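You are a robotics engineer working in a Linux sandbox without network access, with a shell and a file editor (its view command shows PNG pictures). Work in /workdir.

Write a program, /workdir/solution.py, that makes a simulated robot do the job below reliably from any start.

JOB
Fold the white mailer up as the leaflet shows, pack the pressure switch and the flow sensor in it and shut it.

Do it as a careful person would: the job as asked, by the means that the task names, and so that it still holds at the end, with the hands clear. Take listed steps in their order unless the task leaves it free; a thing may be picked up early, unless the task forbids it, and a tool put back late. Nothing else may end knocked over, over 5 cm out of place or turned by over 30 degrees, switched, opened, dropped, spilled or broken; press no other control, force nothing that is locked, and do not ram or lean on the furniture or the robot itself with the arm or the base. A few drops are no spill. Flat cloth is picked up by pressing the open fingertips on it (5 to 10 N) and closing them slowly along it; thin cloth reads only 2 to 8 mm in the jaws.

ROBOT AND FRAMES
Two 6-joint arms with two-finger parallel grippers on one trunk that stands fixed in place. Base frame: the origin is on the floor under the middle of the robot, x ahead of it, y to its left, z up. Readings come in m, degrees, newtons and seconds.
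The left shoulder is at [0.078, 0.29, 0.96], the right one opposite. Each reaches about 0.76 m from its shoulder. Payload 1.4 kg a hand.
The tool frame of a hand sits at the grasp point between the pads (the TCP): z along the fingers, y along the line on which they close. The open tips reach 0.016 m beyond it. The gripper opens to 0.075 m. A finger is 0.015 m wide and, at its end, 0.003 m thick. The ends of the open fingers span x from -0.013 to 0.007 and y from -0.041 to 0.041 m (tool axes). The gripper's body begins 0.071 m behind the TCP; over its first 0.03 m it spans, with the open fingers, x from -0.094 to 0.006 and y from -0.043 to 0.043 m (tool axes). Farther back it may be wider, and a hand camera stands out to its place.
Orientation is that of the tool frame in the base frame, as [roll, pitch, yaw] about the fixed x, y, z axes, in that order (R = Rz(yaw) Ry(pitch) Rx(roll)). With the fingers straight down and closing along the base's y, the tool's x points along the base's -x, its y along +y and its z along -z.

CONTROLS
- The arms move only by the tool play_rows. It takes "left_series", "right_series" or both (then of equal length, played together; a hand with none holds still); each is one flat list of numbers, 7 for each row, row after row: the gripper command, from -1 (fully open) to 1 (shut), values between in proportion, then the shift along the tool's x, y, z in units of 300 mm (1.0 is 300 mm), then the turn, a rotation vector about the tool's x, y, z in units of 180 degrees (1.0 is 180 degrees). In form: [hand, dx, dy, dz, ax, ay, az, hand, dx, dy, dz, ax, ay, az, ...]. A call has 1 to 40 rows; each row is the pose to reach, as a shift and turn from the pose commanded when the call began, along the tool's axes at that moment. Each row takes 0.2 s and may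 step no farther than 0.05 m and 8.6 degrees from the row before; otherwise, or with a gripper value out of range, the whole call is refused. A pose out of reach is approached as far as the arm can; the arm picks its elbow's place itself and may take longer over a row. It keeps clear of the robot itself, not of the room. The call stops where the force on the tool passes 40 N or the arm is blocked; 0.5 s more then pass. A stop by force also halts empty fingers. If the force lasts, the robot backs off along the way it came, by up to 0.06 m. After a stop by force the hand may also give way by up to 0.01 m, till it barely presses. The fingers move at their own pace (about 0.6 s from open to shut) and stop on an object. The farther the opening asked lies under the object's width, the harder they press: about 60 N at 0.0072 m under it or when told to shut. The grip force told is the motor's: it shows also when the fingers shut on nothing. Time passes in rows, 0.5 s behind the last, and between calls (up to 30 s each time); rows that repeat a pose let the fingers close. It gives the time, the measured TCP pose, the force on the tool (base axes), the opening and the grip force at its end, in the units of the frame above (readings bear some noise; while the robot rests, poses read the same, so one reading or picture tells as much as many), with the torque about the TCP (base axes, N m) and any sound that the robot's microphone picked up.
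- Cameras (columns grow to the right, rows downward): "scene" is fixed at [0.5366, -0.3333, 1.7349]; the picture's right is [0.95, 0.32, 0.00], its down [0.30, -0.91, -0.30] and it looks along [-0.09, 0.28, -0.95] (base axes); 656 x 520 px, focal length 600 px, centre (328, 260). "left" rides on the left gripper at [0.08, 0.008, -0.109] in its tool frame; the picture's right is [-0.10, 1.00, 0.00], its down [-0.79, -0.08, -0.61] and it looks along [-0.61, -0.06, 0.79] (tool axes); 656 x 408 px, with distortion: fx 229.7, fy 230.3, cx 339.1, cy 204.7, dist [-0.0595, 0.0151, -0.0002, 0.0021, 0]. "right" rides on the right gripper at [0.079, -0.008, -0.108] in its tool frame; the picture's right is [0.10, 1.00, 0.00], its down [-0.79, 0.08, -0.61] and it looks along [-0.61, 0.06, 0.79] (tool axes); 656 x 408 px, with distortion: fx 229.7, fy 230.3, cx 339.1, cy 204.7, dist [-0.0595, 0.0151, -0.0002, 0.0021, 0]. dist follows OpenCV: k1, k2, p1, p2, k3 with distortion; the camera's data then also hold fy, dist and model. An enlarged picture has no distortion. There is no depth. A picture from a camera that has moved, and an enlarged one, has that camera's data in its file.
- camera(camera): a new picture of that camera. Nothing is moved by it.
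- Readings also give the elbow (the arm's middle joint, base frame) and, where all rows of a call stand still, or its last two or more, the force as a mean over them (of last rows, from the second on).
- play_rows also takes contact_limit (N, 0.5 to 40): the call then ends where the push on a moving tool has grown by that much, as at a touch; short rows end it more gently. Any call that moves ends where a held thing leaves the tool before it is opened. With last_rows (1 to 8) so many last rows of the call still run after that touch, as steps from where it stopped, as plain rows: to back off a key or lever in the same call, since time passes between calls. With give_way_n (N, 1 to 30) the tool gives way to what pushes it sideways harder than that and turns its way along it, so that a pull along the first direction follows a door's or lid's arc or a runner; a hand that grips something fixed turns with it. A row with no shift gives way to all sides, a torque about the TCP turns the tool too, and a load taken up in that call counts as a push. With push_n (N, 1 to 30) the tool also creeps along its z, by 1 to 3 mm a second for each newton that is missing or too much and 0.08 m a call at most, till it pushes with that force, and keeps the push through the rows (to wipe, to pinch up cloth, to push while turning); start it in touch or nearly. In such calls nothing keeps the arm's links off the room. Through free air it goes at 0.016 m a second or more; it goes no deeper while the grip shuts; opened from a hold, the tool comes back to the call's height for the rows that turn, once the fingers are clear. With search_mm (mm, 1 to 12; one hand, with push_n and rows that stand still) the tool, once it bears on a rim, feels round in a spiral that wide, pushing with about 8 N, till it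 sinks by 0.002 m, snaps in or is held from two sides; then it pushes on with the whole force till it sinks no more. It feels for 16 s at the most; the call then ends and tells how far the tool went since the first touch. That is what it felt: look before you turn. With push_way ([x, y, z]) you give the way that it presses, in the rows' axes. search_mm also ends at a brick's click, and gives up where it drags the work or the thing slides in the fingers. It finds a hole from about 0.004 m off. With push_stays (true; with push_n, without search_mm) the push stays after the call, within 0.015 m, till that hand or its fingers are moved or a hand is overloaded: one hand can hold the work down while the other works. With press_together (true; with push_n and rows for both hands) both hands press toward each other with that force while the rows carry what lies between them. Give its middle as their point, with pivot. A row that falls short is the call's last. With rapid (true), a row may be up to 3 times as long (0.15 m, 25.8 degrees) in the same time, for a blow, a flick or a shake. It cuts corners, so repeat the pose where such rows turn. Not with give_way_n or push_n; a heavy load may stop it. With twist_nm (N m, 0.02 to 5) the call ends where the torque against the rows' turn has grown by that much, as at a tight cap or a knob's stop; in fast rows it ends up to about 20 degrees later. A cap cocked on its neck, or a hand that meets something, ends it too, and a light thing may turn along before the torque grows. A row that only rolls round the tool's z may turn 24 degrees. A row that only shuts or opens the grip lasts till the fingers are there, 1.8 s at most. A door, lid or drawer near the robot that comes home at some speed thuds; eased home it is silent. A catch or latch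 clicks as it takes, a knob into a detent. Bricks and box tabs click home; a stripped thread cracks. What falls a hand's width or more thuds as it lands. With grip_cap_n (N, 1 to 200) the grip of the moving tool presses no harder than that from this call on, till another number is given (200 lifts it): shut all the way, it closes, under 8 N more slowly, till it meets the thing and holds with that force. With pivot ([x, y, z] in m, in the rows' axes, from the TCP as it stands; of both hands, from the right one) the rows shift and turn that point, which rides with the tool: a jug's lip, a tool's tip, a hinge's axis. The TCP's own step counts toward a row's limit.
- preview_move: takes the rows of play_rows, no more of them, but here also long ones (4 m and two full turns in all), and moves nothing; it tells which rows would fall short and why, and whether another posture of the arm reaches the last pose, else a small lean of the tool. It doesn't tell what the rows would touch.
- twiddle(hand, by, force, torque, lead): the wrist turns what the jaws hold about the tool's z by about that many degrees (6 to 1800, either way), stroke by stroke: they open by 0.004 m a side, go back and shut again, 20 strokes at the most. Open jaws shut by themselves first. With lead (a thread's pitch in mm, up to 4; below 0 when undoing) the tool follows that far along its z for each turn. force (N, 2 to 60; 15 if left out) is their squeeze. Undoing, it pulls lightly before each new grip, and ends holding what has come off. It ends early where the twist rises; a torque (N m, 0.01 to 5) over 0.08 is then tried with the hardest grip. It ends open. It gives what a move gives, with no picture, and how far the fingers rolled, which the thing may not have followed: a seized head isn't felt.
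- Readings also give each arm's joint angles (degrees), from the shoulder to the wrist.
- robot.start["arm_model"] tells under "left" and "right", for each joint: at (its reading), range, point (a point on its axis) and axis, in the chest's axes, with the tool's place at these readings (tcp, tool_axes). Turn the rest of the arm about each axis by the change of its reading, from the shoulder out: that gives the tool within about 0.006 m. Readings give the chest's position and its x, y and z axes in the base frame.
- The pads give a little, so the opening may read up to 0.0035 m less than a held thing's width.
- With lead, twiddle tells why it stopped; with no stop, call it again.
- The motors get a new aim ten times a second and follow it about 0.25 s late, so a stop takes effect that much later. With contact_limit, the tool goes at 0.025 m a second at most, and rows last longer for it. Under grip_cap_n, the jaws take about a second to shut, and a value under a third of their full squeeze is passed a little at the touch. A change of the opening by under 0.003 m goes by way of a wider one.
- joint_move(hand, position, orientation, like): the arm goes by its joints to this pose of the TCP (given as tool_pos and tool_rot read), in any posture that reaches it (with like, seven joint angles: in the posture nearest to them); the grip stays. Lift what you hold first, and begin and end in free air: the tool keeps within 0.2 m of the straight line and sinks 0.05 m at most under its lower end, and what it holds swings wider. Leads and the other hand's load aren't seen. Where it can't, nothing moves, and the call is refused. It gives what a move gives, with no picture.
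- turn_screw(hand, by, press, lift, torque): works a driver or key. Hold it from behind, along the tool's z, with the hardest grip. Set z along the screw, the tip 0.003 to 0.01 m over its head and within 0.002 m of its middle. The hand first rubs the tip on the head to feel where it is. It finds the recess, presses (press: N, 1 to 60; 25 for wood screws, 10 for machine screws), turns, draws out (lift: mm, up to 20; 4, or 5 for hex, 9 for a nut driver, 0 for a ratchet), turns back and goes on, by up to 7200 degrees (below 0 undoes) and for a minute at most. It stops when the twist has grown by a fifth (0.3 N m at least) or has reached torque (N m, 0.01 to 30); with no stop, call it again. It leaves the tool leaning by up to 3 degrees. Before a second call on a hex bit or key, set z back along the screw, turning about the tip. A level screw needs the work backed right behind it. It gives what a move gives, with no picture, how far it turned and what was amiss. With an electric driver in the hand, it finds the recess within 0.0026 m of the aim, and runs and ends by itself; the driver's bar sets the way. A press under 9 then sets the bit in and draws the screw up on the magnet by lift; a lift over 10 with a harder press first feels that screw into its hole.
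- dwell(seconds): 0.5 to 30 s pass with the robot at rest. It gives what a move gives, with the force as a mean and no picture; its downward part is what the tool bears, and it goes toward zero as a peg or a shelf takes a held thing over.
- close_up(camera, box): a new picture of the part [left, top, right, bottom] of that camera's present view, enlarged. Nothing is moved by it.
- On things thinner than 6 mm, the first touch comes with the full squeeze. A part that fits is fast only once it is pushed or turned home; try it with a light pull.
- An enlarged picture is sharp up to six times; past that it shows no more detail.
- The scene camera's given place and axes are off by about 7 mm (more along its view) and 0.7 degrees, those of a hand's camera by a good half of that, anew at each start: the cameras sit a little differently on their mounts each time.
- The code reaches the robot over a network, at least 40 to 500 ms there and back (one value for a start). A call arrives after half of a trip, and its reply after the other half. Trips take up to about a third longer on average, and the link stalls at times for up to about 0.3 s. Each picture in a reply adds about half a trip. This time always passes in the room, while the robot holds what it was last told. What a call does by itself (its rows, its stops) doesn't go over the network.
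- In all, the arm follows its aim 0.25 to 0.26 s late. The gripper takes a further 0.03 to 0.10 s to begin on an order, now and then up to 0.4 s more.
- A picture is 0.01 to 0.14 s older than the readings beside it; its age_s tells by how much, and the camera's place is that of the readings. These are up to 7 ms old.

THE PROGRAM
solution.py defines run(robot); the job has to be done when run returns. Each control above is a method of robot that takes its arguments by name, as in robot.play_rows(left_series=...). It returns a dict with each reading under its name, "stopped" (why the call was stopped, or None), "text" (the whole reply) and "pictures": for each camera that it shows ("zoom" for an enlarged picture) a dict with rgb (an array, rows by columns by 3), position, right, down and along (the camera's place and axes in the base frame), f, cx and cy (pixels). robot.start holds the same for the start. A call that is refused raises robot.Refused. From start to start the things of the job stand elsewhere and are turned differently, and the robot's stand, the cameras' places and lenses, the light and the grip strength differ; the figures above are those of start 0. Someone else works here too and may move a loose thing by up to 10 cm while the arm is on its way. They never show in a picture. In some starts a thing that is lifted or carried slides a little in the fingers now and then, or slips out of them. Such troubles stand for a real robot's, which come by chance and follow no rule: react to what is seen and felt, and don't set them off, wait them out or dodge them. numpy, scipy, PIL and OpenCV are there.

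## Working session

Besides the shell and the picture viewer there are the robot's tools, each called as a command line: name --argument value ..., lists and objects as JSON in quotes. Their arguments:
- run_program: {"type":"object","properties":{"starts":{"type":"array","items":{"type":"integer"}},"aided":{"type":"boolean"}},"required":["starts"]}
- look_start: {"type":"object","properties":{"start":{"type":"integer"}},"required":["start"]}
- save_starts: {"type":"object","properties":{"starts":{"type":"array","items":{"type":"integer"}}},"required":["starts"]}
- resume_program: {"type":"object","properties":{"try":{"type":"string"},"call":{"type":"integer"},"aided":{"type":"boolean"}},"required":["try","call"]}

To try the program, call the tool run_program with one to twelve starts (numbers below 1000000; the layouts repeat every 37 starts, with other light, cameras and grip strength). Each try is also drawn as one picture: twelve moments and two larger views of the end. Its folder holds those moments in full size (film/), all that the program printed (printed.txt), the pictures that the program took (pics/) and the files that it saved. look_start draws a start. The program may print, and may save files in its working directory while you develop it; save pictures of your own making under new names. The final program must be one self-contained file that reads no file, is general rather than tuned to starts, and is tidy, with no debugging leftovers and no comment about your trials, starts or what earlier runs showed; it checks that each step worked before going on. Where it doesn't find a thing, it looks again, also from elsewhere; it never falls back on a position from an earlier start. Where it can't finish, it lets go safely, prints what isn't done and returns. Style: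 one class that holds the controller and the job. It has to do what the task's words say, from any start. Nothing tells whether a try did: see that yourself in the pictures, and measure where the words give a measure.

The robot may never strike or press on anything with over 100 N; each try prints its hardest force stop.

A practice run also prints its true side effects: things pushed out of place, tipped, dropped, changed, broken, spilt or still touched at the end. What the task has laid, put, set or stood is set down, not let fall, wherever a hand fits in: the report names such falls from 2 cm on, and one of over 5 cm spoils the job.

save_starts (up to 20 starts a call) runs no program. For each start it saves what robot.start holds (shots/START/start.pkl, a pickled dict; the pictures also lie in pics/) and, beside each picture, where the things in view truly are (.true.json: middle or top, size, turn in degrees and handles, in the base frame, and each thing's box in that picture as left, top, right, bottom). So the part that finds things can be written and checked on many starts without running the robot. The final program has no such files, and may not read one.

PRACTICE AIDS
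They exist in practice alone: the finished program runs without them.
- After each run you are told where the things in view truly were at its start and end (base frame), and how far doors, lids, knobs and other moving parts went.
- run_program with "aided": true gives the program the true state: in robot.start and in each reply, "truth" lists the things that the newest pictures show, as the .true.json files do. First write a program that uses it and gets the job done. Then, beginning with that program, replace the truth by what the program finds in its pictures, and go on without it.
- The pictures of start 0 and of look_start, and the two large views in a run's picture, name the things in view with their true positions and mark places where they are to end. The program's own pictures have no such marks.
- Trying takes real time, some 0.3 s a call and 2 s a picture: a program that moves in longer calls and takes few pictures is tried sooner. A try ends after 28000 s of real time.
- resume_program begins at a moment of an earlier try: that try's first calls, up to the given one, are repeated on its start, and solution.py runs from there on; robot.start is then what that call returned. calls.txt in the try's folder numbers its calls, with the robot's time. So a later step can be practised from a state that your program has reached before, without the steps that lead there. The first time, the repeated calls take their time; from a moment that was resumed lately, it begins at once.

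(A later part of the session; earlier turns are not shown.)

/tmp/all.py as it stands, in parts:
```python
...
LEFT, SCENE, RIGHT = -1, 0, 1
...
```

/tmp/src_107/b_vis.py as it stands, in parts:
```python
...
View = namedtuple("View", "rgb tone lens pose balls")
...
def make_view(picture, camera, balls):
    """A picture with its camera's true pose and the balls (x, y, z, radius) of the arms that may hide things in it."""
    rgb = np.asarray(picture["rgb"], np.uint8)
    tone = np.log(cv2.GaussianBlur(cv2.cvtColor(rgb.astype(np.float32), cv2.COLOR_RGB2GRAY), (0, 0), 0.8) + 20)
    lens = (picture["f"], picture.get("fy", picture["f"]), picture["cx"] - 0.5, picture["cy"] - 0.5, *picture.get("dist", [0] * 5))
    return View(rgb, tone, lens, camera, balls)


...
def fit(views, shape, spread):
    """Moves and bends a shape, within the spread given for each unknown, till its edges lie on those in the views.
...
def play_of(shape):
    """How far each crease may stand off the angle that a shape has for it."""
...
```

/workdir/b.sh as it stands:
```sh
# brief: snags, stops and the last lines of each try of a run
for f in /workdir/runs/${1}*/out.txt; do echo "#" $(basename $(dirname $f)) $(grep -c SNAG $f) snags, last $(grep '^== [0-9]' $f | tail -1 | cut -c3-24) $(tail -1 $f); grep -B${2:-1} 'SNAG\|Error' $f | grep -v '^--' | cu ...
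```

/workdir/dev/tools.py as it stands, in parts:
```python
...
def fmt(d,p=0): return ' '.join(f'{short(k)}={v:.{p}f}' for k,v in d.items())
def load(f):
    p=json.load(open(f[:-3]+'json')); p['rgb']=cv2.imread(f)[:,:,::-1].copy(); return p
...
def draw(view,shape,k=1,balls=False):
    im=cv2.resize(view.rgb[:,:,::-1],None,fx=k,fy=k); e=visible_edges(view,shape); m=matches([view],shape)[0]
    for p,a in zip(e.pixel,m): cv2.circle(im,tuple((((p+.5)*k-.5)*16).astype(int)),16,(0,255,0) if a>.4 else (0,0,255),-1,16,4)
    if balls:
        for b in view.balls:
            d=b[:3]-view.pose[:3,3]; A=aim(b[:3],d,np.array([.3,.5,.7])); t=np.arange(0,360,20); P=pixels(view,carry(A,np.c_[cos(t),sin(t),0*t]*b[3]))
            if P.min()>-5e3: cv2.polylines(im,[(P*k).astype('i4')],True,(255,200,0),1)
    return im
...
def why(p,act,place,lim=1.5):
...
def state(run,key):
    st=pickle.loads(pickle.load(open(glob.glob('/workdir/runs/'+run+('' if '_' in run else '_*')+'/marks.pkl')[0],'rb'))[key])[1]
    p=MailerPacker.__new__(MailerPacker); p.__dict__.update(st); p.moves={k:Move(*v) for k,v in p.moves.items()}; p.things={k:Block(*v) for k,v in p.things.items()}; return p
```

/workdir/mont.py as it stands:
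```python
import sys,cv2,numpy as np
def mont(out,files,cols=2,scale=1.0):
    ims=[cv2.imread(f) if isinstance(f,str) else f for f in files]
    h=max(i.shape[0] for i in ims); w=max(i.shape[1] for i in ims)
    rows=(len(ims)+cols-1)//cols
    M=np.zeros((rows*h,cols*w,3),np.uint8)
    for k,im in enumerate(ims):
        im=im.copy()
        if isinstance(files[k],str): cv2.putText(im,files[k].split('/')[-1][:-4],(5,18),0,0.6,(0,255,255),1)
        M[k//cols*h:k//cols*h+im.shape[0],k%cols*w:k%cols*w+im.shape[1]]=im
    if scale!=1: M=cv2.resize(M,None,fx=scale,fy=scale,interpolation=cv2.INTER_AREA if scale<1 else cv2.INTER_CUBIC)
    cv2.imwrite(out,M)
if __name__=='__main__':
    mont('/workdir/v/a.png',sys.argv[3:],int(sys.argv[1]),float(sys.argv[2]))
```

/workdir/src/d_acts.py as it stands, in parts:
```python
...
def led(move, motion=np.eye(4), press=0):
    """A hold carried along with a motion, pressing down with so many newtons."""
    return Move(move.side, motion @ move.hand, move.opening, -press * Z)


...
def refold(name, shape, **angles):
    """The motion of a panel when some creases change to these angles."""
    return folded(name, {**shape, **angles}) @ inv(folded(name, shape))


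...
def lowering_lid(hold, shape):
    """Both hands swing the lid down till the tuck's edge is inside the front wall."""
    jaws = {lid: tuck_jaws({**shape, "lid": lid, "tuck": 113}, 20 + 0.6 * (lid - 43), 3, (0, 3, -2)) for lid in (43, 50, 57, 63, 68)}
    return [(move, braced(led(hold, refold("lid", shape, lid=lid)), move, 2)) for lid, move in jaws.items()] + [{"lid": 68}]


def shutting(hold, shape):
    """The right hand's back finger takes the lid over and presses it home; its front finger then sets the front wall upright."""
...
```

```bash
cd /workdir; sh b.sh 122
```

```text
# 122_start20 3 snags, last 13 fold the wings in == end t=983 cpu=186
   REJECTED 13 [ 2.1  1.8 -0.6  1.7] [-6.5 -0.8  3.1  4.9]
42 do_job: L(-321 205 190)+4+6-3 o0.0 F1 R(-82 -539 194)+1+3-2 o0.0 F3 box(0, 0, 0, 0) front? SNAG the right camera did not make the blank out ['survey']
   REJECTED 13 [ 1.8  1.9 -0.4  1.7] [ -5.   -1.4   2.3 -10.7]
81 do_job: L(-312 209 190)-2-2+0 o0.0 F1 R(-91 -529 182)+1-2-2 o0.0 F2 box(1, 2, 0, 0) front? SNAG the right camera did not make the blank out ['survey']
491 shut_lid: L(-46 29 85)-0-3-2 o5.0 F2 R(17 -15 115)+3+1+0 o38.9 F7 box(1, 0, 0, 0) tuck=109
491 do_job: L(-46 29 85)-0-3-2 o5.0 F2 R(17 -15 115)+3+1+0 o38.9 F7 SNAG a place is out of reach ['shut_lid', 'perform', 'go']
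           ~~~~~~~~~~~~~~~~~~~~~~~~~~~~~~~~~~~~~~~^~~~~~~~~~~~~~~~~~~~~~~~~~~~~~~~~~~
TypeError: can't multiply sequence by non-int of type 'numpy.bool'
! 70 stopped stopped in row 6 (right hand): the arm was blocked; the comm
# 122_start38 1 snags, last 13 fold the wings in == end t=794 cpu=133
437 inspect: box(-3, -1, 0, 0) lid=47 back? LOOK 0.79/775 tuck~77(57) wingR~89(103)
437 do_job: L(-407 -120 192)+4-1-0 o0.0 F2 R(362 -216 189)+1+1+0 o0.0 F2 back? SNAG the lid does not stay shut ['shut_lid']
           ~~~~~~~~~~~~~~~~~~~~~~~~~~~~~~~~~~~~~~~^~~~~~~~~~~~~~~~~~~~~~~~~~~~~~~~~~~
TypeError: can't multiply sequence by non-int of type 'numpy.bool'
# 122_start47 1 snags, last 6 fold the left ears == end t=397 cpu=111
155 fold_ears: box(0, -1, 0, 0) front? LOOK 0.92/848 front~68
155 do_job: L(-131 -87 78)-1+0-2 o0.0 F2 R(40 76 108)+9-5-10 o2.0 F4 front? SNAG an ear does not stay in ['fold_ears']
# 122_start51 1 snags, last 13 fold the wings in == end t=700 cpu=125
271 pack_next: R(26 -11 95)+2-0-2 o36.7 F2
273 do_job: L(-404 -261 191)-1+1+2 o0.0 F0 R(26 -11 95)+2-0-2 o36.7 F2 SNAG the flow sensor does not lie well in the mailer ['pack_next']
# 122_start58 1 snags, last 13 fold the wings in == end t=711 cpu=102
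233 pack_next: R(-26 3 95)-1-0-3 o36.7 F2
235 do_job: L(-300 -43 191)+1+1-1 o0.0 F1 R(-26 3 95)-1-0-3 o36.7 F2 SNAG the flow sensor does not lie well in the mailer ['pack_next']
# 122_start62 2 snags, last 13 fold the wings in == end t=1263 cpu=192
366 fold_front: box(-2, 1, 0, 0) LOOK 0.70/371 front~32(9) lid~-4(0)
366 do_job: L(26 9 6)-3+2-0 o0.0 F18 ^2.0 R(27 -102 28)-2-1-1 o0.0 F1 SNAG the back wall did not come up ['fold_front']
625 pack_next: R(-26 3 95)-0-1-2 o37.9 F1
627 do_job: L(-276 36 194)+1-1-3 o0.0 F1 R(-26 3 95)-0-1-2 o37.9 F1 SNAG the flow sensor does not lie well in the mailer ['pack_next']
# 122_start68 4 snags, last 11 pack the second it == end t=611 cpu=120
247 approach: box(0, -2, 0, 0) LOOK 0.85/626
247 do_job: L(-273 -386 188)-1-1+1 o0.0 F1 R(-28 -8 105)+1-1-1 o0.0 F5 SNAG the pressure switch has slipped out of the jaws ['pack_next']
286 pack_next: R(-26 3 95)+0+2-2 o36.7 F3
289 do_job: L(-262 -134 188)-1-0-1 o0.0 F1 R(-26 3 95)+0+2-2 o36.7 F3 SNAG the flow sensor does not lie well in the mailer ['pack_next']
== 11 pack the second item t=596 cpu=117
303 do_job: L(-263 -135 188)-2+0+2 o0.0 F2 R(500 -62 189)+2-2+1 o0.0 F2 SNAG a place is out of reach ['pack_next', 'pick', 'travel', 'go']
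== 11 pack the second item t=611 cpu=119
312 do_job: L(-262 -135 188)-1-3+1 o0.0 F1 R(500 -62 189)+0+0+0 o0.0 F3 SNAG a place is out of reach ['pack_next', 'pick', 'travel', 'go']
! 243 stopped stopped in row 10 (right hand): the held thing left the tool
! 243 heard thud
# 122_start73 1 snags, last 13 fold the wings in == end t=716 cpu=117
229 pack_next: R(-26 3 95)-0+0-2 o37.0 F2
231 do_job: L(-340 84 190)-4+0-1 o0.0 F1 R(-26 3 95)-0+0-2 o37.0 F2 SNAG the flow sensor does not lie well in the mailer ['pack_next']
```

```bash
cd /workdir && sed -n '/== 4/,$p' runs/122_start47/out.txt | cut -c1-170 | tail -48; grep cal runs/122_start47/out.txt
```

```text
== 4 fold the right ears in t=211 cpu=56
117 approach: box(-2, 0, 1, 0) LOOK 0.89/729
118 take: L(-56 93 102)-0-1-0 o2.0 F2 box(-2, -1, 1, 0)
119 steady: L(-56 70 108)-0-2-3 o2.0 F3 box(-2, 0, 1, 0) back=80
122 approach: box(-3, 0, 0, 0) front? LOOK 0.87/635
123 fold_ears: R(140 16 42)+0-0-2 o0.0 F1 box(-4, -5, 0, 0) back=78 beR=74 front?
125 fold_ears: box(-3, 1, 1, 0) front? LOOK 0.87/620
126 fold_ears: R(125 -64 78)+1+1-2 o0.0 F2 box(-4, 0, 1, 0) front=64 feR=88
128 fold_ears: box(-4, 1, 0, 0) LOOK 0.88/696
== 5 raise the right wall t=240 cpu=59
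129 steady: L(-56 70 108)-1-1-3 o2.0 F7 box(-3, 1, 0, 0) front?
132 approach: box(-4, -1, 0, 0) front? LOOK 0.90/681
134 crease_side: L(-57 69 108)-2-4-4 o2.0 F7 R(190 -3 100)+0+0-2 o0.0 F1 box(-6, -9, 0, 0) lid=3 outR=46 topR=10 front?
136 crease_side: box(-4, -1, 0, 0) front? LOOK 0.89/718
== 6 fold the left ears in t=259 cpu=61
   station 410,64,-86 1.8 from 448,-15,-76
138 carry_for: L(-55 77 108)-1+1+0 o2.0 F4 box(0, 4, 1, 1)
141 approach: box(1, -1, 1, 1) front? LOOK 0.83/764
142 take: R(56 74 108)+0-1+1 o2.0 F2 box(1, -2, 1, 1) front?
143 leave: L(-116 80 151)-1+0+1 o32.0 F4 box(1, -2, 0, 1) back=76 front?
   station 420,28,-98 2.0 from 414,65,-86
145 carry_for: R(56 74 108)+0-2-1 o2.0 F1 box(-1, -6, 1, 0)
146 steady: R(56 70 108)+2-5-3 o2.0 F3 box(1, -6, 0, 0) back=79 lid=-0 outR=40
149 approach: box(-5, -1, 0, 0) front? LOOK 0.90/736
150 fold_ears: L(-140 16 43)-2+1-2 o0.0 F2 box(-1, -15, 1, 0) back=75 lid=2 beL=79 front?
152 fold_ears: box(0, -2, 0, 0) front? LOOK 0.90/748
153 fold_ears: L(-125 -67 78)-1+0-2 o0.0 F2 box(10, 13, -3, 0) back=78 lid=-0 feL=9 front?
155 fold_ears: box(0, -1, 0, 0) front? LOOK 0.92/848 front~68
155 do_job: L(-131 -87 78)-1+0-2 o0.0 F2 R(40 76 108)+9-5-10 o2.0 F4 front? SNAG an ear does not stay in ['fold_ears']
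167 inspect: box(298, -106, -63, 27) front=61 back=73 lid=2 outR=52 wingR=34 LOOK 0.24/176* front~68(61) back~78(73) outR~41(52) wingR~0(34)
175 inspect: box(303, -104, -65, 27) front=52 outR=49 LOOK 0.25/216* front~68(52) back~78(73) outR~41(49) wingR~0(34)
183 inspect: box(303, -105, -65, 27) LOOK 0.23/259* front~68(52) back~78(72) outR~41(51) wingR~0(33)
191 inspect: box(304, -102, -65, 26) outR=51 LOOK 0.19/167* front~68(52) back~78(72) outR~41(51) wingR~0(34)
== end t=397 cpu=111
   cal 9 [-0.6 -0.8  0.4  3.9] [-0.6 -2.5  1.4 -4.3]
```

```bash
cd /workdir && sed -n '/== 12/,$p' runs/122_start38/out.txt | cut -c1-170 | head -40; grep cal runs/122_start38/out.txt; echo; sed -n '/== 13/,$p' runs/122_start73/out.txt | cut -c1-170 | tail -10
```

```text
== 12 fold the tuck over t=644 cpu=119
397 approach: box(-3, 2, 1, 0) LOOK 0.84/718
398 take: L(-56 65 109)+2-2+0 o2.1 F1 box(-3, 1, 0, 0)
   station 350,196,-74 1.0 from 421,151,-44
   MOVED 399 pres [-55.  49.   1.]
   MOVED 399 flow [-80.  37.   0.]
399 carry_for: L(-56 65 109)+2+1+0 o2.0 F3 box(-1, 3, 1, 0)
402 approach: box(2, 0, 0, 0) LOOK 0.83/491
   MOVED 403 pres [4. 7. 4.]
403 fold_tuck: L(-56 65 109)+1+5-2 o2.1 F3 R(108 49 180)+0+2-1 o30.4 F2 box(-5, 5, -1, 2) back=83 lid=0 tuck=44
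405 fold_tuck: box(2, 1, -1, 2) LOOK 0.75/658
== 13 fold the wings in and shut the lid t=672 cpu=123
   station 320,172,-74 2.2 from 353,208,-75
   MOVED 407 pres [-34. -35.  -1.]
   MOVED 407 flow [-32. -32.   2.]
407 carry_for: L(-49 61 109)+1+5-1 o2.1 F3 box(3, 1, 0, 2)
410 approach: box(1, 0, 0, 2) front? LOOK 0.76/583 front~85
412 fold_wing: L(-51 59 109)+1+4-1 o2.1 F3 R(53 62 93)-2-2+1 o5.7 F3 box(2, -2, 0, 2) tuck=40 wingR=172 front?
413 leave: L(-113 65 151)+1+2+0 o32.1 F2 box(1, 0, -1, 2) front?
   station 390,16,-90 1.6 from 322,171,-74
   MOVED 415 pres [  75. -156.   -1.]
   MOVED 415 flow [  58. -156.    0.]
415 carry_for: R(53 62 93)-2-1+0 o5.7 F2 box(1, 1, -2, 1)
418 approach: box(-4, 2, 1, 1) LOOK 0.81/548
   MOVED 420 pres [-1. -5. -1.]
420 fold_wing: L(-53 62 93)+1+1-1 o4.8 F3 R(44 65 93)+0-1-1 o5.7 F1 box(0, 0, 1, 1) wingL=172 front?
   MOVED 421 flow [-2. -8. -1.]
421 fold_wings: L(-53 34 85)+5-4+2 o4.8 F4 R(53 34 85)-3-6+0 o5.8 F5 box(3, 1, 0, 1) lid=35 front? back?
   MOVED 422 flow [7. 2. 0.]
422 fold_wings: R(125 13 120)+1+1-1 o26.4 F3 box(2, 6, 3, 0) back=91 wingR=103 front?
   MOVED 423 pres [ 5. -1. -1.]
425 approach: box(1, 6, -1, 0) LOOK 0.78/373 back~86(91) lid~40(35)
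426 shut_lid: L(-51 36 85)+1-1-1 o4.7 F2 R(17 -9 116)+2+0+1 o38.7 F5 box(0, 8, -1, 0) lid=37 tuck=102
   MOVED 427 pres [5. 4. 0.]
   MOVED 427 flow [8. 3. 0.]
427 shut_lid: L(-51 25 73)-1+0+0 o5.0 F8 R(17 -20 77)+1+1+3 o44.0 F10 box(-3, 13, 1, 1) lid=60 tuck=106 back?
   MOVED 428 pres [10. -6. -1.]
   MOVED 428 flow [16. -7. -1.]
428 shut_lid: L(-116 11 105)-0+2+1 o17.7 F1 R(112 -15 125)-1+0-1 o57.6 F2 box(4, 26, 7, 0) tuck=57 wingL=103 front? back?
437 inspect: box(-3, -1, 0, 0) lid=47 back? LOOK 0.79/775 tuck~77(57) wingR~89(103)
   cal 9 [-2.9  1.8  2.3  2.4] [ 1.2 -1.7 -1.3  3.5]

   MOVED 324 flow [ 88. -30.   0.]
324 carry_for: L(-53 33 85)+1-1+1 o4.3 F3 box(2, 6, 3, 1)
327 approach: box(4, -2, 0, 1) LOOK 0.85/612
328 shut_lid: L(-51 28 85)+0-1-0 o4.3 F4 R(17 -16 115)+3+2+0 o38.0 F5 box(2, 0, 0, 0) tuck=111
   MOVED 329 pres [ 6.  3. -3.]
   MOVED 329 flow [ 4.  3. -1.]
329 shut_lid: L(-51 16 69)-1+1-1 o4.3 F3 R(17 -24 68)+1+3+2 o45.9 F4 box(0, 3, 2, 0) lid=68 tuck=114 back?
331 shut_lid: L(-116 -1 99)+0-1+1 o18.2 F1 R(112 -26 120)-0+1-3 o57.8 F3 box(0, 9, 1, 0) lid=92 wingL=103 front? back?
340 inspect: box(-1, 0, 0, 0) tuck=88 front? back? LOOK 0.87/972 wingL~96(103) wingR~98(103)
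== end t=716 cpu=117
```

```bash
cd /workdir && cat src/b_vis.py | sed -n 95,184p; grep -n "def play_of" -A14 src/*.py; sed -n 40,80p dev/tools.py
```

```text
    shift = strength * np.clip(0.5 * (after - before) / np.maximum(2 * fall - before - after, 1e-9), -0.5, 0.5)
    return (strength - np.abs(shift) + np.roll(np.maximum(shift, 0), 1, 1) + np.roll(np.maximum(-shift, 0), -1, 1)).astype(np.float32)


def matches(views, shape, slack=2.0):
    """For every edge that the views would show of a shape: how well they bear it out (0 to 1), and its panel."""
    edges = [visible_edges(view, shape) for view in views]
    offsets = np.arange(-slack - 1, slack + 1.1, 0.5)
    found = np.concatenate([edge_peaks(view, e, offsets)[:, 2:-2].sum(1) for view, e in zip(views, edges)])
    return np.minimum(found, 1), np.concatenate([e.panel for e in edges])


def best_change(peaks, offsets, slopes, so_far, tries, blurs, creases):
    """The unknowns (in units of their spread) that bring most edges onto peaks, sought from many tries."""
    rows, unknowns = np.arange(len(slopes)), slopes.shape[1]
    products = (slopes[:, :, None] * slopes[:, None, :]).reshape(-1, unknowns ** 2)
    step, shifted, scan = offsets[1] - offsets[0], slopes @ so_far, np.linspace(-2.5, 2.5, 21)

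    def cells(at):
        return np.clip((at - offsets[0]) / step + 0.5, 0, len(offsets) - 1).astype(int)

    for blur in blurs:
        mass, moment = (gaussian_filter1d(p, blur / step, axis=1, mode="constant") * 2.5 * blur / step for p in (peaks, peaks * offsets))
        gain = 0.2 * np.log1p(np.minimum(mass, 1) / 0.25)
        for crease in creases:
            own = np.flatnonzero(np.abs(slopes[:, crease]) > 0.3)
            moves = scan * blur / blurs[0]
            at = (tries @ slopes[own].T - shifted[own])[:, None] + np.outer(moves, slopes[own, crease])
            tries[:, crease] += moves[(gain[own, cells(at)].sum(-1) - 0.5 * (tries[:, crease, None] + moves) ** 2).argmax(1)]
        for _ in range(4):
            at = cells(tries @ slopes.T - shifted)
            near = mass[rows, at]
            weight = 0.2 / (near + 0.25) / blur ** 2
            information = ((weight * near) @ products).reshape(-1, unknowns, unknowns) + np.eye(unknowns)
            tries = np.linalg.solve(information, ((weight * (moment[rows, at] + near * shifted)) @ slopes)[..., None])[..., 0]
        merit = gain[rows, cells(tries @ slopes.T - shifted)].sum(1) - 0.5 * (tries ** 2).sum(1)
        order = np.argsort(-merit)[:len(tries) // 2 + 1]
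        tries, information = np.vstack([tries[order], so_far]), information[order]
    return tries[0], information[0]


def fit(views, shape, spread):
    """Moves and bends a shape, within the spread given for each unknown, till its edges lie on those in the views.

    The first view's camera is taken as it is; the others may shift and turn a little.
    """
    keys, shape, views = list(spread), dict(shape), list(views)
    play = np.array([2, 2, 2, 0.4, 0.4, 0.4])
    so_far = np.zeros(len(keys) + 6 * (len(views) - 1))
    is_place = np.pad([key in PLACE for key in keys], (0, len(so_far) - len(keys)))
    chance = np.random.default_rng(0)

    def swayed(view, six):
        centre = floor_frame(shape)
        return view._replace(pose=centre @ nudge(six * play) @ inv(centre) @ view.pose)

    for count, offsets, blurs in ((200, np.arange(-110., 111), (6, 3, 1.5)), (300, np.arange(-90., 91), (3, 2, 1.4, 1)),
                                  (0, np.arange(-6, 6.1, 0.5), (1.2, 0.7))):
        moved = [panel_frames({**shape, key: shape.get(key, 0) + 0.01 * spread[key]}) for key in keys]
        peaks, slopes = [], []
        for number, view in enumerate(views):
            edges = visible_edges(view, shape)
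            points = on_panels(panel_frames(shape), edges.panel, edges.flat)
            shifted = [pixels(view, on_panels(frames, edges.panel, edges.flat)) for frames in moved]
            shifted += [pixels(swayed(view, 0.01 * six), points) if other == number else edges.pixel
                        for other in range(1, len(views)) for six in np.eye(6)]
            slopes.append(100 * ((np.array(shifted) - edges.pixel) * edges.across).sum(-1).T)
            peaks.append(edge_peaks(view, edges, offsets))
        tries = np.vstack([so_far, is_place * (0.7 * so_far + chance.normal(size=(count, len(so_far))) * chance.uniform(0.3, 1.3, (count, 1)))])
        creases = [keys.index(name) for name in NAMES if name in keys and count]
        best, information = best_change(np.vstack(peaks), offsets, np.vstack(slopes), so_far, tries, blurs, creases)
        change, so_far = best - so_far, best
        shape.update({key: shape.get(key, 0) + spread[key] * c for key, c in zip(keys, change)})
        views[1:] = [swayed(view, six) for view, six in zip(views[1:], change[len(keys):].reshape(-1, 6))]
    scale = np.array(list(spread.values()))
    covariance = inv(information)[:len(keys), :len(keys)] * np.outer(scale, scale)
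    found = matches(views, shape)[0]
    return Sight(shape, views, found.sum() / (len(found) + 10), found.sum(), dict(zip(keys, np.sqrt(np.diag(covariance)))), inv(covariance))


def play_of(shape):
    """How far each crease may stand off the angle that a shape has for it."""
    play = {name: 5 for name in NAMES if abs(shape.get(name, 0)) > 8}
    if "back" in play:
        play["lid"] = 4
    for side in HANDS:
        if shape.get(("inner", side), 0) > 70:
            play.update({"front": 3, "back": 3, ("outer", side): 1.5, ("top", side): 3, ("inner", side): 3})
            play = {name: degrees for name, degrees in play.items() if name not in (("front ear", side), ("back ear", side))}
    return play
src/b_vis.py:175:def play_of(shape):
src/b_vis.py-176-    """How far each crease may stand off the angle that a shape has for it."""
src/b_vis.py-177-    play = {name: 5 for name in NAMES if abs(shape.get(name, 0)) > 8}
src/b_vis.py-178-    if "back" in play:
src/b_vis.py-179-        play["lid"] = 4
src/b_vis.py-180-    for side in HANDS:
src/b_vis.py-181-        if shape.get(("inner", side), 0) > 70:
src/b_vis.py-182-            play.update({"front": 3, "back": 3, ("outer", side): 1.5, ("top", side): 3, ("inner", side): 3})
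src/b_vis.py-183-            play = {name: degrees for name, degrees in play.items() if name not in (("front ear", side), ("back ear", side))}
src/b_vis.py-184-    return play
    print('  '.join(o),flush=True)
def why(p,act,place,lim=1.5):
    F=lying(*place); A={}; W={}
    def rec(k,v,i):
        if v<W.get(k,(lim,))[0]: W[k]=(round(float(v),1),i)
    sh={}
    for i,b in enumerate(act):
        if isinstance(b,float): F=lying(*(p.place+b*(place-p.place))); continue
        if isinstance(b,dict): sh.update(b); rec('card',p.mailer_room(F[None],sh)[0]/12,i); continue
        for m in moves_of(b):
            q=true_joints(m.side,F@m.hand,p.faults[m.side]); n='LR'[m.side>0]
            for j,v in enumerate(joint_room(q)): rec(f'{n}j{j+1}'+'-+'[int(q[j]>JOINT_RANGE[j].mean())],v/6,i)
            A[m.side]=hull(m.side,solve(m.side,F@m.hand),m.opening)
            for k,B in dict(p.things,trunk=TRUNK).items(): rec(n+k,((block_room(B,A[m.side])-BALL_RADII).min()-4)/10,i)
            rec(n+'table',(A[m.side][FINGERS:,2]-BALL_RADII[FINGERS:]).min()/5,i)
        if len(A)==2: rec('arms',(arms_room(A[-1],A[1])-4)/10,i)
    rec('bench',(p.bench_room(carry(F,PANELS["floor"].outline)).min()+25)/12,0)
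    print(place,W)
def clear(act,shape,name=''):
    """least room of palm/camera balls from the card and bench, and of fingers from the bench"""
    shape=dict(shape); o=[]
    for i,b in enumerate(act):
        if isinstance(b,dict): shape.update(b)
        elif not isinstance(b,float):
            T=cKDTree(card_points(shape))
            for m in moves_of(b):
                B=carry(m.hand,PALM_BALLS[:,:3]); d=T.query(B)[0]-PALM_BALLS[:,3]-1.5; f=FINGER_BALLS[:,:3]+m.opening/2*Y; f=carry(m.hand,np.vstack([f[1:],f[1:]*(1,-1,1)]))
                o.append((d.min(),(B[:,2]-PALM_BALLS[:,3]).min(),(f[:,2]-np.tile(FINGER_BALLS[1:,3],2)).min(),i))
    o=np.array(o); print(name,*[f'{n} {o[:,k].min():.0f}@{o[o[:,k].argmin(),3]:.0f}' for k,n in enumerate(('card','bench','fingers'))])
def state(run,key):
    st=pickle.loads(pickle.load(open(glob.glob('/workdir/runs/'+run+('' if '_' in run else '_*')+'/marks.pkl')[0],'rb'))[key])[1]
    p=MailerPacker.__new__(MailerPacker); p.__dict__.update(st); p.moves={k:Move(*v) for k,v in p.moves.items()}; p.things={k:Block(*v) for k,v in p.things.items()}; return p
```

```bash
cd /workdir && sed -n 1,30p src/b_vis.py | grep -n "View\|def " ; cat >> dev/tools.py <<'EOF'
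def looks(run):
    return pickle.load(open(f'/workdir/runs/{run}/looks.pkl','rb'))
def views_of(L):
    out=[]
    for v in L['views']:
        rgb=cv2.imdecode(v[0],1); m=make_view(dict(rgb=rgb,f=1,cx=0,cy=0),np.eye(4),None); out.append(View(m[0],m[1],*v[1:]))
    return out
EOF
cat > /tmp/t.py <<'EOF'
exec(open('/workdir/dev/tools.py').read())
L=[l for l in looks('122_start38') if l['n']==425][0]
V=views_of(L); print(fmt(L['before'])); print(fmt(L['after'])); print(fmt(L['true']))
ims=[]
for sh in (L['after'],L['true']):
    s=fit(V,sh,{"x":2,"y":2,"yaw":1,"z":1,**play_of(sh)}); print(fmt(s.shape),s.agreement,s.count)
    ims.append(np.hstack([cv2.resize(draw(v,s.shape),(656,440)) for v in s.views]))
cv2.imwrite('/workdir/v/a.png',np.vstack(ims))
EOF
python3 /tmp/t.py
```

```text
5:View = namedtuple("View", "rgb tone lens pose balls")
10:def camera_pose(picture):
15:def make_view(picture, camera, balls):
20:    return View(rgb, tone, lens, camera, balls)
23:def pixels(view, points):
x=389 y=11 yaw=-93 z=0 back=83 tip=0 front=90 lid=44 beR=76 feR=88 outR=90 topR=84 inR=101 beL=104 feL=88 outL=90 topL=78 inL=101 tuck=40 wingR=95 wingL=172
x=391 y=10 yaw=-90 z=0 back=86 tip=0 front=89 lid=40 beR=76 feR=88 outR=89 topR=82 inR=101 beL=104 feL=88 outL=89 topL=77 inL=100 tuck=39 wingR=103 wingL=172
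front=89 back=91 lid=35 tuck=40 feL=89 beL=89 outL=90 topL=82 inL=97 wingL=172 beR=89 wingR=103 topR=80 inR=99 feR=89 outR=90 x=396 y=9 yaw=-90
x=391 y=10 yaw=-90 z=1 back=86 tip=0 front=89 lid=40 beR=76 feR=88 outR=89 topR=81 inR=101 beL=104 feL=88 outL=88 topL=76 inL=100 tuck=39 wingR=103 wingL=172 0.768434 372.6905
front=90 back=92 lid=34 tuck=39 feL=89 beL=89 outL=91 topL=82 inL=97 wingL=172 beR=89 wingR=103 topR=80 inR=98 feR=89 outR=89 x=396 y=10 yaw=-90 z=1 0.8499831 399.49207
```

View /workdir/v/a.png

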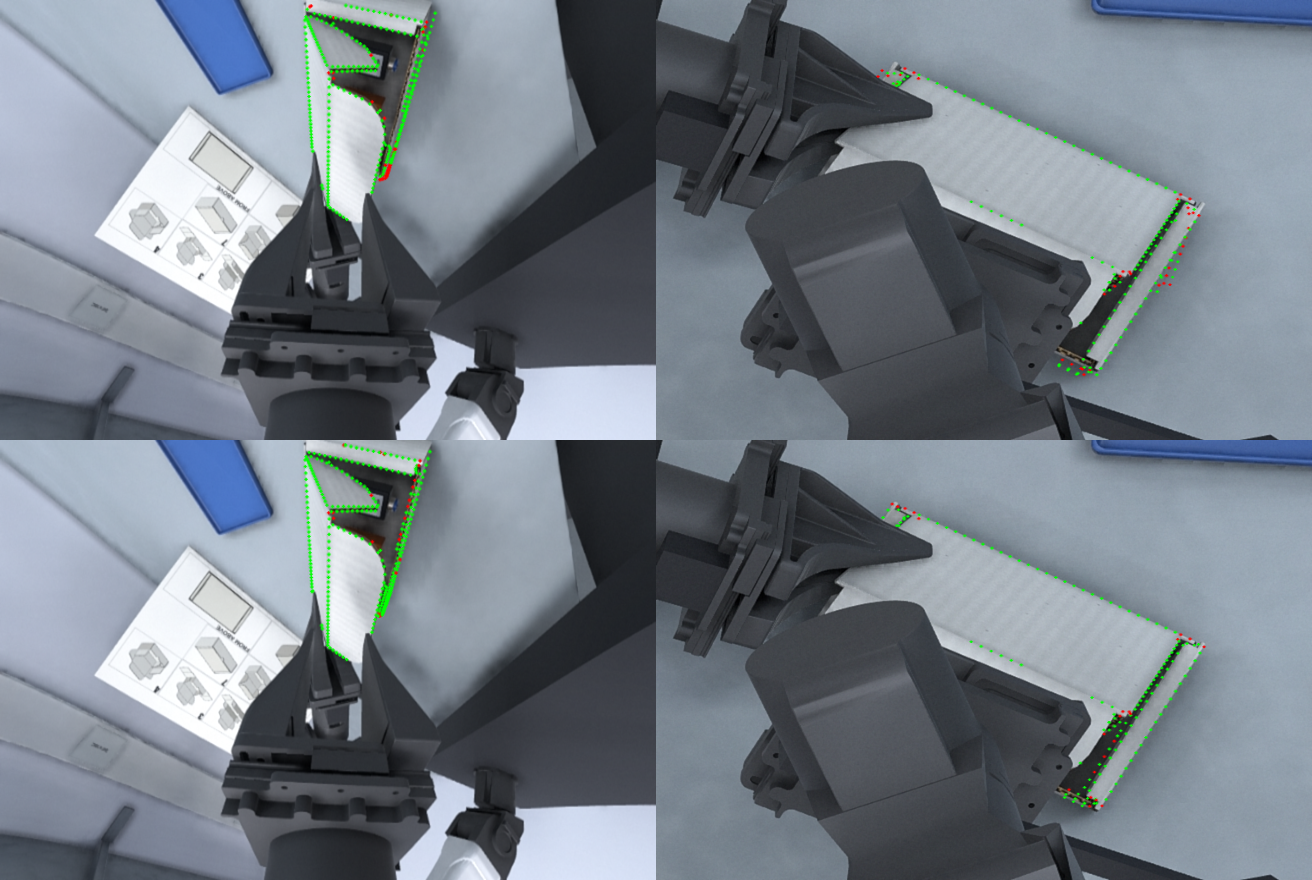

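```bash
cd /workdir && cat > /tmp/t.py <<'EOF'
exec(open('/workdir/dev/tools.py').read())
ims=[]
for L in [l for l in looks('122_start47') if l['n'] in (149,152,155)]:
    V=views_of(L); print(fmt(L['after'])); print('  T',fmt({k:v for k,v in L['true'].items() if abs(v)>2}))
    ims.append(np.hstack([cv2.resize(draw(v,L['after']),(656,440)) for v in V]))
cv2.imwrite('/workdir/v/a.png',np.vstack(ims[1:]))
EOF
python3 /tmp/t.py; grep -h -B3 -A0 "feL=8[5-9]" runs/122_*/out.txt runs/111_*/out.txt | grep "fold_ears: L" | cut -c1-120 | head -30
```

```text
x=414 y=23 yaw=-98 z=0 back=79 tip=0 front=64 lid=-0 beR=74 feR=87 outR=41 topR=5 inR=5
  T front=64 back=79 beR=74 outR=40 feR=88 topR=10 x=413 y=28 yaw=-98
x=401 y=27 yaw=-97 z=0 back=75 tip=0 front=64 lid=2 beR=74 feR=87 outR=41 topR=5 inR=5 beL=79
  T front=64 back=75 beL=79 beR=74 outR=40 feR=88 topR=10 x=399 y=27 yaw=-97
x=414 y=15 yaw=-100 z=0 back=78 tip=0 front=68 lid=-0 beR=74 feR=87 outR=41 topR=5 inR=5 beL=80 feL=9
  T front=64 back=78 feL=9 beL=79 beR=74 outR=40 feR=88 topR=10 x=412 y=15 yaw=-100
342 fold_ears: L(-140 18 45)-1+1-0 o0.0 F4 box(1, -2, 0, 0) beL=73 front?
345 fold_ears: L(-125 -65 78)+1+1-1 o0.0 F2 box(1, -3, 0, 0) feL=88 front?
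276 fold_ears: L(-140 16 43)+0+1-2 o0.0 F4 box(-2, -1, 1, 0) back=80 lid=-0 beL=74 front?
279 fold_ears: L(-125 -65 78)+0+2-1 o0.0 F2 box(-2, -1, 0, 0) back=78 feL=88 front?
164 fold_ears: L(-140 16 43)-1+1-2 o0.0 F2 box(2, -14, 1, 0) back=74 lid=2 beL=78 front?
167 fold_ears: L(-125 -65 78)-1+1-1 o0.0 F3 box(-2, 1, 0, 0) feL=88 front?
150 fold_ears: L(-140 16 43)-0+1-2 o0.0 F3 box(2, -12, 0, 0) beL=76 front?
153 fold_ears: L(-125 -68 77)+1+1+0 o0.0 F3 box(1, -4, -1, 0) back=74 feL=88 front?
543 fold_ears: L(-140 18 44)+1+1-3 o0.0 F2 box(0, -4, -1, 0) beL=74 front?
546 fold_ears: L(-125 -67 78)+0+1-3 o0.0 F1 box(-2, -3, 0, 0) back=76 feL=88 front?
164 fold_ears: L(-140 16 43)-3+2-0 o0.0 F0 box(-2, -17, 0, 0) back=74 lid=3 beL=81 front?
167 fold_ears: L(-125 -69 77)+0-0+0 o0.0 F4 box(-3, -1, -1, 0) feL=88 front?
150 fold_ears: L(-140 20 47)+1+1-1 o0.0 F3 box(2, -5, -1, 0) back=69 beL=70 front?
153 fold_ears: L(-125 -65 78)+0+1-2 o0.0 F2 lid=8 feL=88 front?
255 fold_ears: L(-140 16 43)-1-1-3 o0.0 F3 box(-1, -14, 1, 0) back=76 beL=79 front?
258 fold_ears: L(-125 -66 78)-1-1-1 o0.0 F2 box(-2, 0, 0, 0) lid=2 feL=88 front?
150 fold_ears: L(-140 19 45)+0+1-1 o0.0 F4 box(-1, -1, 0, 0) beL=74 front?
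153 fold_ears: L(-125 -68 77)-0+2-0 o0.0 F3 box(-4, 1, 1, 0) feL=88 front?
185 fold_ears: L(-140 16 43)+0+1-1 o0.0 F3 box(1, -15, 0, 0) back=75 beL=80 front?
188 fold_ears: L(-125 -65 78)-0+2-1 o0.0 F3 feL=88 lid=3 front?
216 fold_ears: L(-140 16 43)-1+0-1 o0.0 F2 box(4, -16, 0, 0) back=75 beL=79 front?
219 fold_ears: L(-125 -70 77)-1+1-0 o0.0 F2 box(-1, -2, 0, 0) feL=88 front?
349 fold_ears: L(-140 19 46)-1-0-2 o0.0 F2 box(3, -3, 0, 0) back=70 lid=8 beL=70 front?
352 fold_ears: L(-125 -64 78)-2-1-2 o0.0 F2 box(1, -2, 0, 0) feL=88 front?
151 fold_ears: L(-140 16 43)+0+0-0 o0.0 F4 box(-1, -11, -1, 0) back=75 beL=78 front?
154 fold_ears: L(-125 -68 77)+1+1+1 o0.0 F3 box(0, -2, -1, 0) feL=88 front?
164 fold_ears: L(-140 16 43)-2+2+1 o0.0 F2 box(0, -7, 0, 0) beL=76 front?
167 fold_ears: L(-125 -67 78)-2+1+0 o0.0 F2 box(-2, -2, 0, 0) feL=88 front?
213 fold_ears: L(-140 19 46)-0+0-2 o0.0 F2 box(3, -3, -1, 0) back=72 beL=70 front?
216 fold_ears: L(-125 -67 78)-1-1-2 o0.0 F2 box(-2, -1, 0, 0) lid=6 feL=88 front?
```

View /workdir/v/a.png

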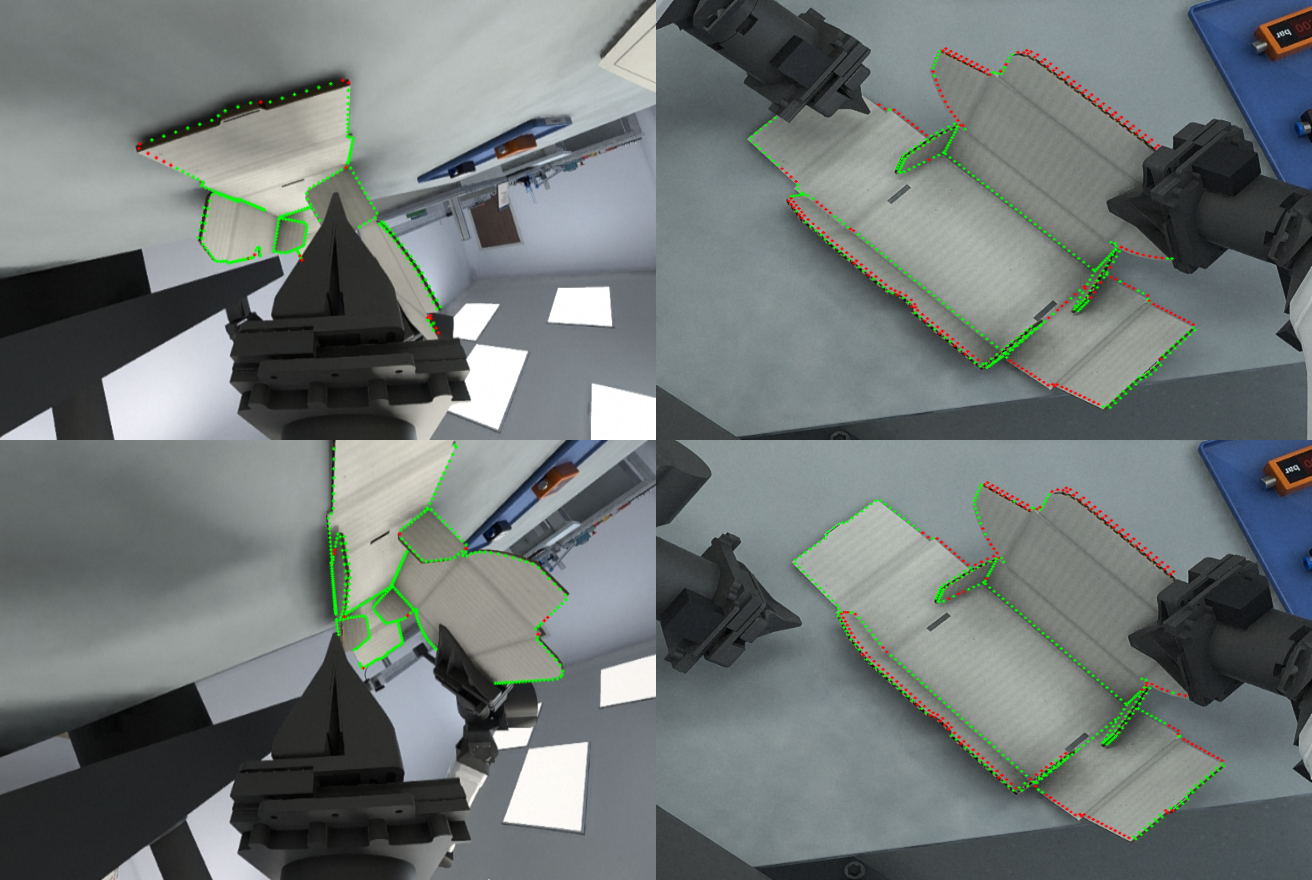

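```bash
cd /workdir && sed -n '1,/== 1 /p' runs/122_start20/out.txt | cut -c1-130; sed -n '/== 13/,$p' runs/122_start20/out.txt | grep -v MOVED | cut -c1-170 | head -18; cat > /tmp/t.py <<'EOF'
exec(open('/workdir/dev/tools.py').read())
p=state('122_start20','c491'); print(p.faults[RIGHT],p.faults[LEFT],p.faults[SCENE]); print(fmt(p.shape))
hold, lowered = p.hold(LEFT), {**p.shape, "lid": 68}
for a in (lowering_lid(hold, p.shape), shutting(led(hold, refold("lid", p.shape, lid=68)), lowered)): why(p,a,p.place,1)
EOF
python3 /tmp/t.py
```

```text
== 0 find the mailer t=0 cpu=1
   cal 9 [ 2.1  1.8 -0.6  1.7] [-0.  0.  0.  0.]
   REJECTED 12 [ 2.1  1.8 -0.6  1.7] [-6.2 -0.8  2.9 -4.7]
   REJECTED 12 [ 2.1  1.8 -0.6  1.7] [-6.2 -0.8  2.9 -4.7]
   REJECTED 13 [ 2.1  1.8 -0.6  1.7] [-6.5 -0.8  3.1  4.9]
42 do_job: L(-321 205 190)+4+6-3 o0.0 F1 R(-82 -539 194)+1+3-2 o0.0 F3 box(0, 0, 0, 0) front? SNAG the right camera did not make t
== 0 find the mailer t=91 cpu=31
   cal 9 [ 1.9  1.9 -0.4  1.7] [ 0.  0.  0. -0.]
   REJECTED 12 [ 1.9  1.9 -0.5  1.7] [-6.2 -0.8  2.9 -4.2]
   ! 70 stopped stopped in row 6 (right hand): the arm was blocked; the comm
   REJECTED 13 [ 1.8  1.9 -0.4  1.7] [ -5.   -1.4   2.3 -10.7]
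   REJECTED 13 [ 1.8  1.9 -0.4  1.7] [ -5.   -1.4   2.3 -10.7]
81 do_job: L(-312 209 190)-2-2+0 o0.0 F1 R(-91 -529 182)+1-2-2 o0.0 F2 box(1, 2, 0, 0) front? SNAG the right camera did not make t
== 0 find the mailer t=177 cpu=58
   cal 9 [ 2.2  2.  -0.2 -0.3] [ 0. -0. -0. -0.]
   REJECTED 16 [ 2.2  2.  -0.3 -0.3] [-5.8 -0.3  3.3  4.2]
118 survey: box(0, 0, 0, 0) front? LOOK 0.97/380
== 1 make room t=259 cpu=88
== 13 fold the wings in and shut the lid t=877 cpu=179
472 approach: box(-1, -1, 0, 1) front? LOOK 0.80/627
474 fold_wing: L(-56 61 109)+0+3+1 o2.2 F1 R(53 63 93)-2-1+2 o5.4 F3 box(-1, -2, 0, 2) wingR=172 front?
475 leave: L(-117 68 151)+1+1+0 o32.0 F4 box(-1, -1, -1, 1) tuck=45 front?
   station 410,112,-82 1.0 from 388,139,-87
477 carry_for: R(53 63 93)+0+0+1 o5.4 F6 box(1, 0, -3, 0)
480 approach: box(-1, 2, 1, 0) front? LOOK 0.85/668
483 fold_wing: L(-53 62 93)-0-2-0 o5.0 F2 R(47 66 93)-0-0+2 o5.4 F2 box(0, 0, 2, 0) wingL=172 front?
484 fold_wings: L(-53 34 85)+2-4+1 o5.4 F3 R(53 34 85)-4-5+2 o5.4 F1 box(0, 1, 0, 1) lid=36 front? back?
485 fold_wings: R(125 13 120)-0+2-1 o25.9 F2 box(-1, 5, 3, 1) back=90 wingR=103 front?
   station 480,52,-82 1.6 from 410,110,-86
487 carry_for: L(-53 34 85)-2-2-1 o5.0 F3 box(-6, 6, 3, 0)
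490 approach: box(1, -1, 0, 0) LOOK 0.79/379
491 shut_lid: L(-46 29 85)-0-3-2 o5.0 F2 R(17 -15 115)+3+1+0 o38.9 F7 box(1, 0, 0, 0) tuck=109
491 do_job: L(-46 29 85)-0-3-2 o5.0 F2 R(17 -15 115)+3+1+0 o38.9 F7 SNAG a place is out of reach ['shut_lid', 'perform', 'go']
502 inspect: box(0, -1, 1, 0) lid=19 tuck=54 wingL=104 LOOK 0.80/899
== 13 fold the wings in and shut the lid t=983 cpu=186
^^^^^^^^^^^^^^^^^^^^^^^^^
[  0.4   0.2  -0.8  -5.8  -0.3   3.3   1.4  -5.4  13.7  -0.    0.1   0.1 -28.3  -6.4   4.2] [ 0.6 -0.3 -0.1  2.2  2.  -0.3 -2.  -1.4 -4.   0.1  0.2  0.2  6.7  1.5 -0.3] [ 0.2 -4.7  2.2  0.5  0.2 -0.6]
x=486 y=59 yaw=-79 z=0 back=91 tip=0 front=90 lid=36 beR=80 feR=88 outR=89 topR=85 inR=95 beL=75 feL=88 outL=91 topL=75 inL=107 tuck=108 wingR=103 wingL=172
[486.3  58.8 -79.2] {'Lj4-': (-0.5, 4)}
[486.3  58.8 -79.2] {'Lj4-': (-0.5, 0)}
```

```bash
cd /workdir && sed -n '/== 10/,$p' runs/122_start68/out.txt | cut -c1-150 | head -30; sed -n 108,140p src/c_find.py; ls runs/122_start58/pics | sed -n '/^23[3-6]/p'; ls runs/122_start58/pics | tail -3
```

```text
== 10 pack the first item t=463 cpu=92
   station 480,-20,-114 3.8 from 520,-18,-102
233 carry_for: R(82 2 32)-1-0-1 o8.6 F0 box(2, -1, 0, 0)
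234 leave: R(83 -60 75)+1-2-1 o31.7 F1
   ! 243 stopped stopped in row 10 (right hand): the held thing left the tool
   ! 243 heard thud
247 approach: box(0, -2, 0, 0) LOOK 0.85/626
247 do_job: L(-273 -386 188)-1-1+1 o0.0 F1 R(-28 -8 105)+1-1-1 o0.0 F5 SNAG the pressure switch has slipped out of the jaws ['pack_next']
255 inspect: box(0, -2, -1, 0) front? back? LOOK 0.84/1048
== 10 pack the first item t=518 cpu=104
262 approach: box(2, -1, 0, 0) LOOK 0.84/698
263 take: R(56 63 109)+1-1+1 o2.2 F2 box(3, -2, 0, 0)
   station 350,112,-94 2.1 from 479,-20,-114
264 carry_for: R(56 63 109)-0+1+1 o2.2 F2 box(-1, 4, -1, 0)
265 leave: R(117 70 152)-1+1-1 o32.2 F3
   MOVED 267 flow [-68.  12.   0.]
284 approach: box(0, 1, 0, 0) LOOK 0.83/638
285 pack_next: R(-26 8 80)+1-1+2 o27.1 F2
286 pack_next: R(-26 3 95)+0+2-2 o36.7 F3
289 do_job: L(-262 -134 188)-1-0-1 o0.0 F1 R(-26 3 95)+0+2-2 o36.7 F3 SNAG the flow sensor does not lie well in the mailer ['pack_next']
297 inspect: box(-1, 1, 0, 0) LOOK 0.82/1036
== 10 pack the first item t=596 cpu=116
== 11 pack the second item t=596 cpu=117
303 do_job: L(-263 -135 188)-2+0+2 o0.0 F2 R(500 -62 189)+2-2+1 o0.0 F2 SNAG a place is out of reach ['pack_next', 'pick', 'travel', 'go']
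310 inspect: box(-1, 0, 0, 0) LOOK 0.82/1011
== 11 pack the second item t=611 cpu=119
312 do_job: L(-262 -135 188)-1-3+1 o0.0 F1 R(500 -62 189)+0+0+0 o0.0 F3 SNAG a place is out of reach ['pack_next', 'pick', 'travel', 'go']
== end t=611 cpu=120
    masks = [cv2.morphologyEx(np.uint8(mask), cv2.MORPH_CLOSE, np.ones((5, 5))) for mask in masks]
    outlines = [cv2.convexHull(c)[:, 0] for mask in masks for c in cv2.findContours(mask, cv2.RETR_EXTERNAL, cv2.CHAIN_APPROX_SIMPLE)[0]]
    return [outline for outline in outlines if cv2.contourArea(outline) > 60]


def ground(view, at, height):
    """The points at that height which show at these pixels."""
    fx, fy, cx, cy, *distortion = view.lens
    rays = cv2.undistortPoints(np.float64(at)[:, None], np.array([[fx, 0, cx], [0, fy, cy], [0, 0, 1.]]), np.float64(distortion))[:, 0]
    rays = np.column_stack([rays, np.ones(len(rays))]) @ view.pose[:3, :3].T
    return view.pose[:3, 3] + rays * (height - view.pose[2, 3]) / np.minimum(rays[:, 2:], -1e-3)


def find_block(view, thing, near, reach, foot=3.0):
    """The block of a thing's size, lying on its back or side at about that height, that fits a patch of its colour best."""
    length, width, height = BLOCKS[thing]
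    found = []
    for outline in patches(view, thing):
        middle = ground(view, (outline.min(0) + outline.max(0))[None] / 2, foot + height / 2)[0]
        scale = norm(middle - view.pose[:3, 3]) / view.lens[0]
        if norm(middle[:2] - near[:2]) > reach or not 0.8 * width < scale * np.ptp(outline, axis=0).max() < 2.5 * length:
            continue
        support = (outline @ COMPASS.T).max(0) + 0.5
        for size in [(length, width, height)] + [(length, height, width)] * (thing != TRAY):
            def frame(place):
                return pose((foot + place[3]) * Z) @ lying(*place[:3])

            def gaps(place):
                return np.r_[scale * ((pixels(view, carry(frame(place), CORNERS * size)) @ COMPASS.T).max(0) - support), [0.5 * place[3]] * 4]

            best = min((least_squares(gaps, (*middle[:2], yaw, 0), loss="soft_l1", max_nfev=15) for yaw in range(0, 180, 45)), key=lambda r: r.cost)
            found.append(Block(frame(best.x), size, np.abs(best.fun).mean() + 0.9 * (size[1] != width)))
    return min((block for block in found if block.misfit < 1.5 + length / 40), key=lambda block: block.misfit, default=None)
235_right.json
235_right.png
236_zoom.json
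236_zoom.png
357_right.png
359_zoom.json
359_zoom.png
```

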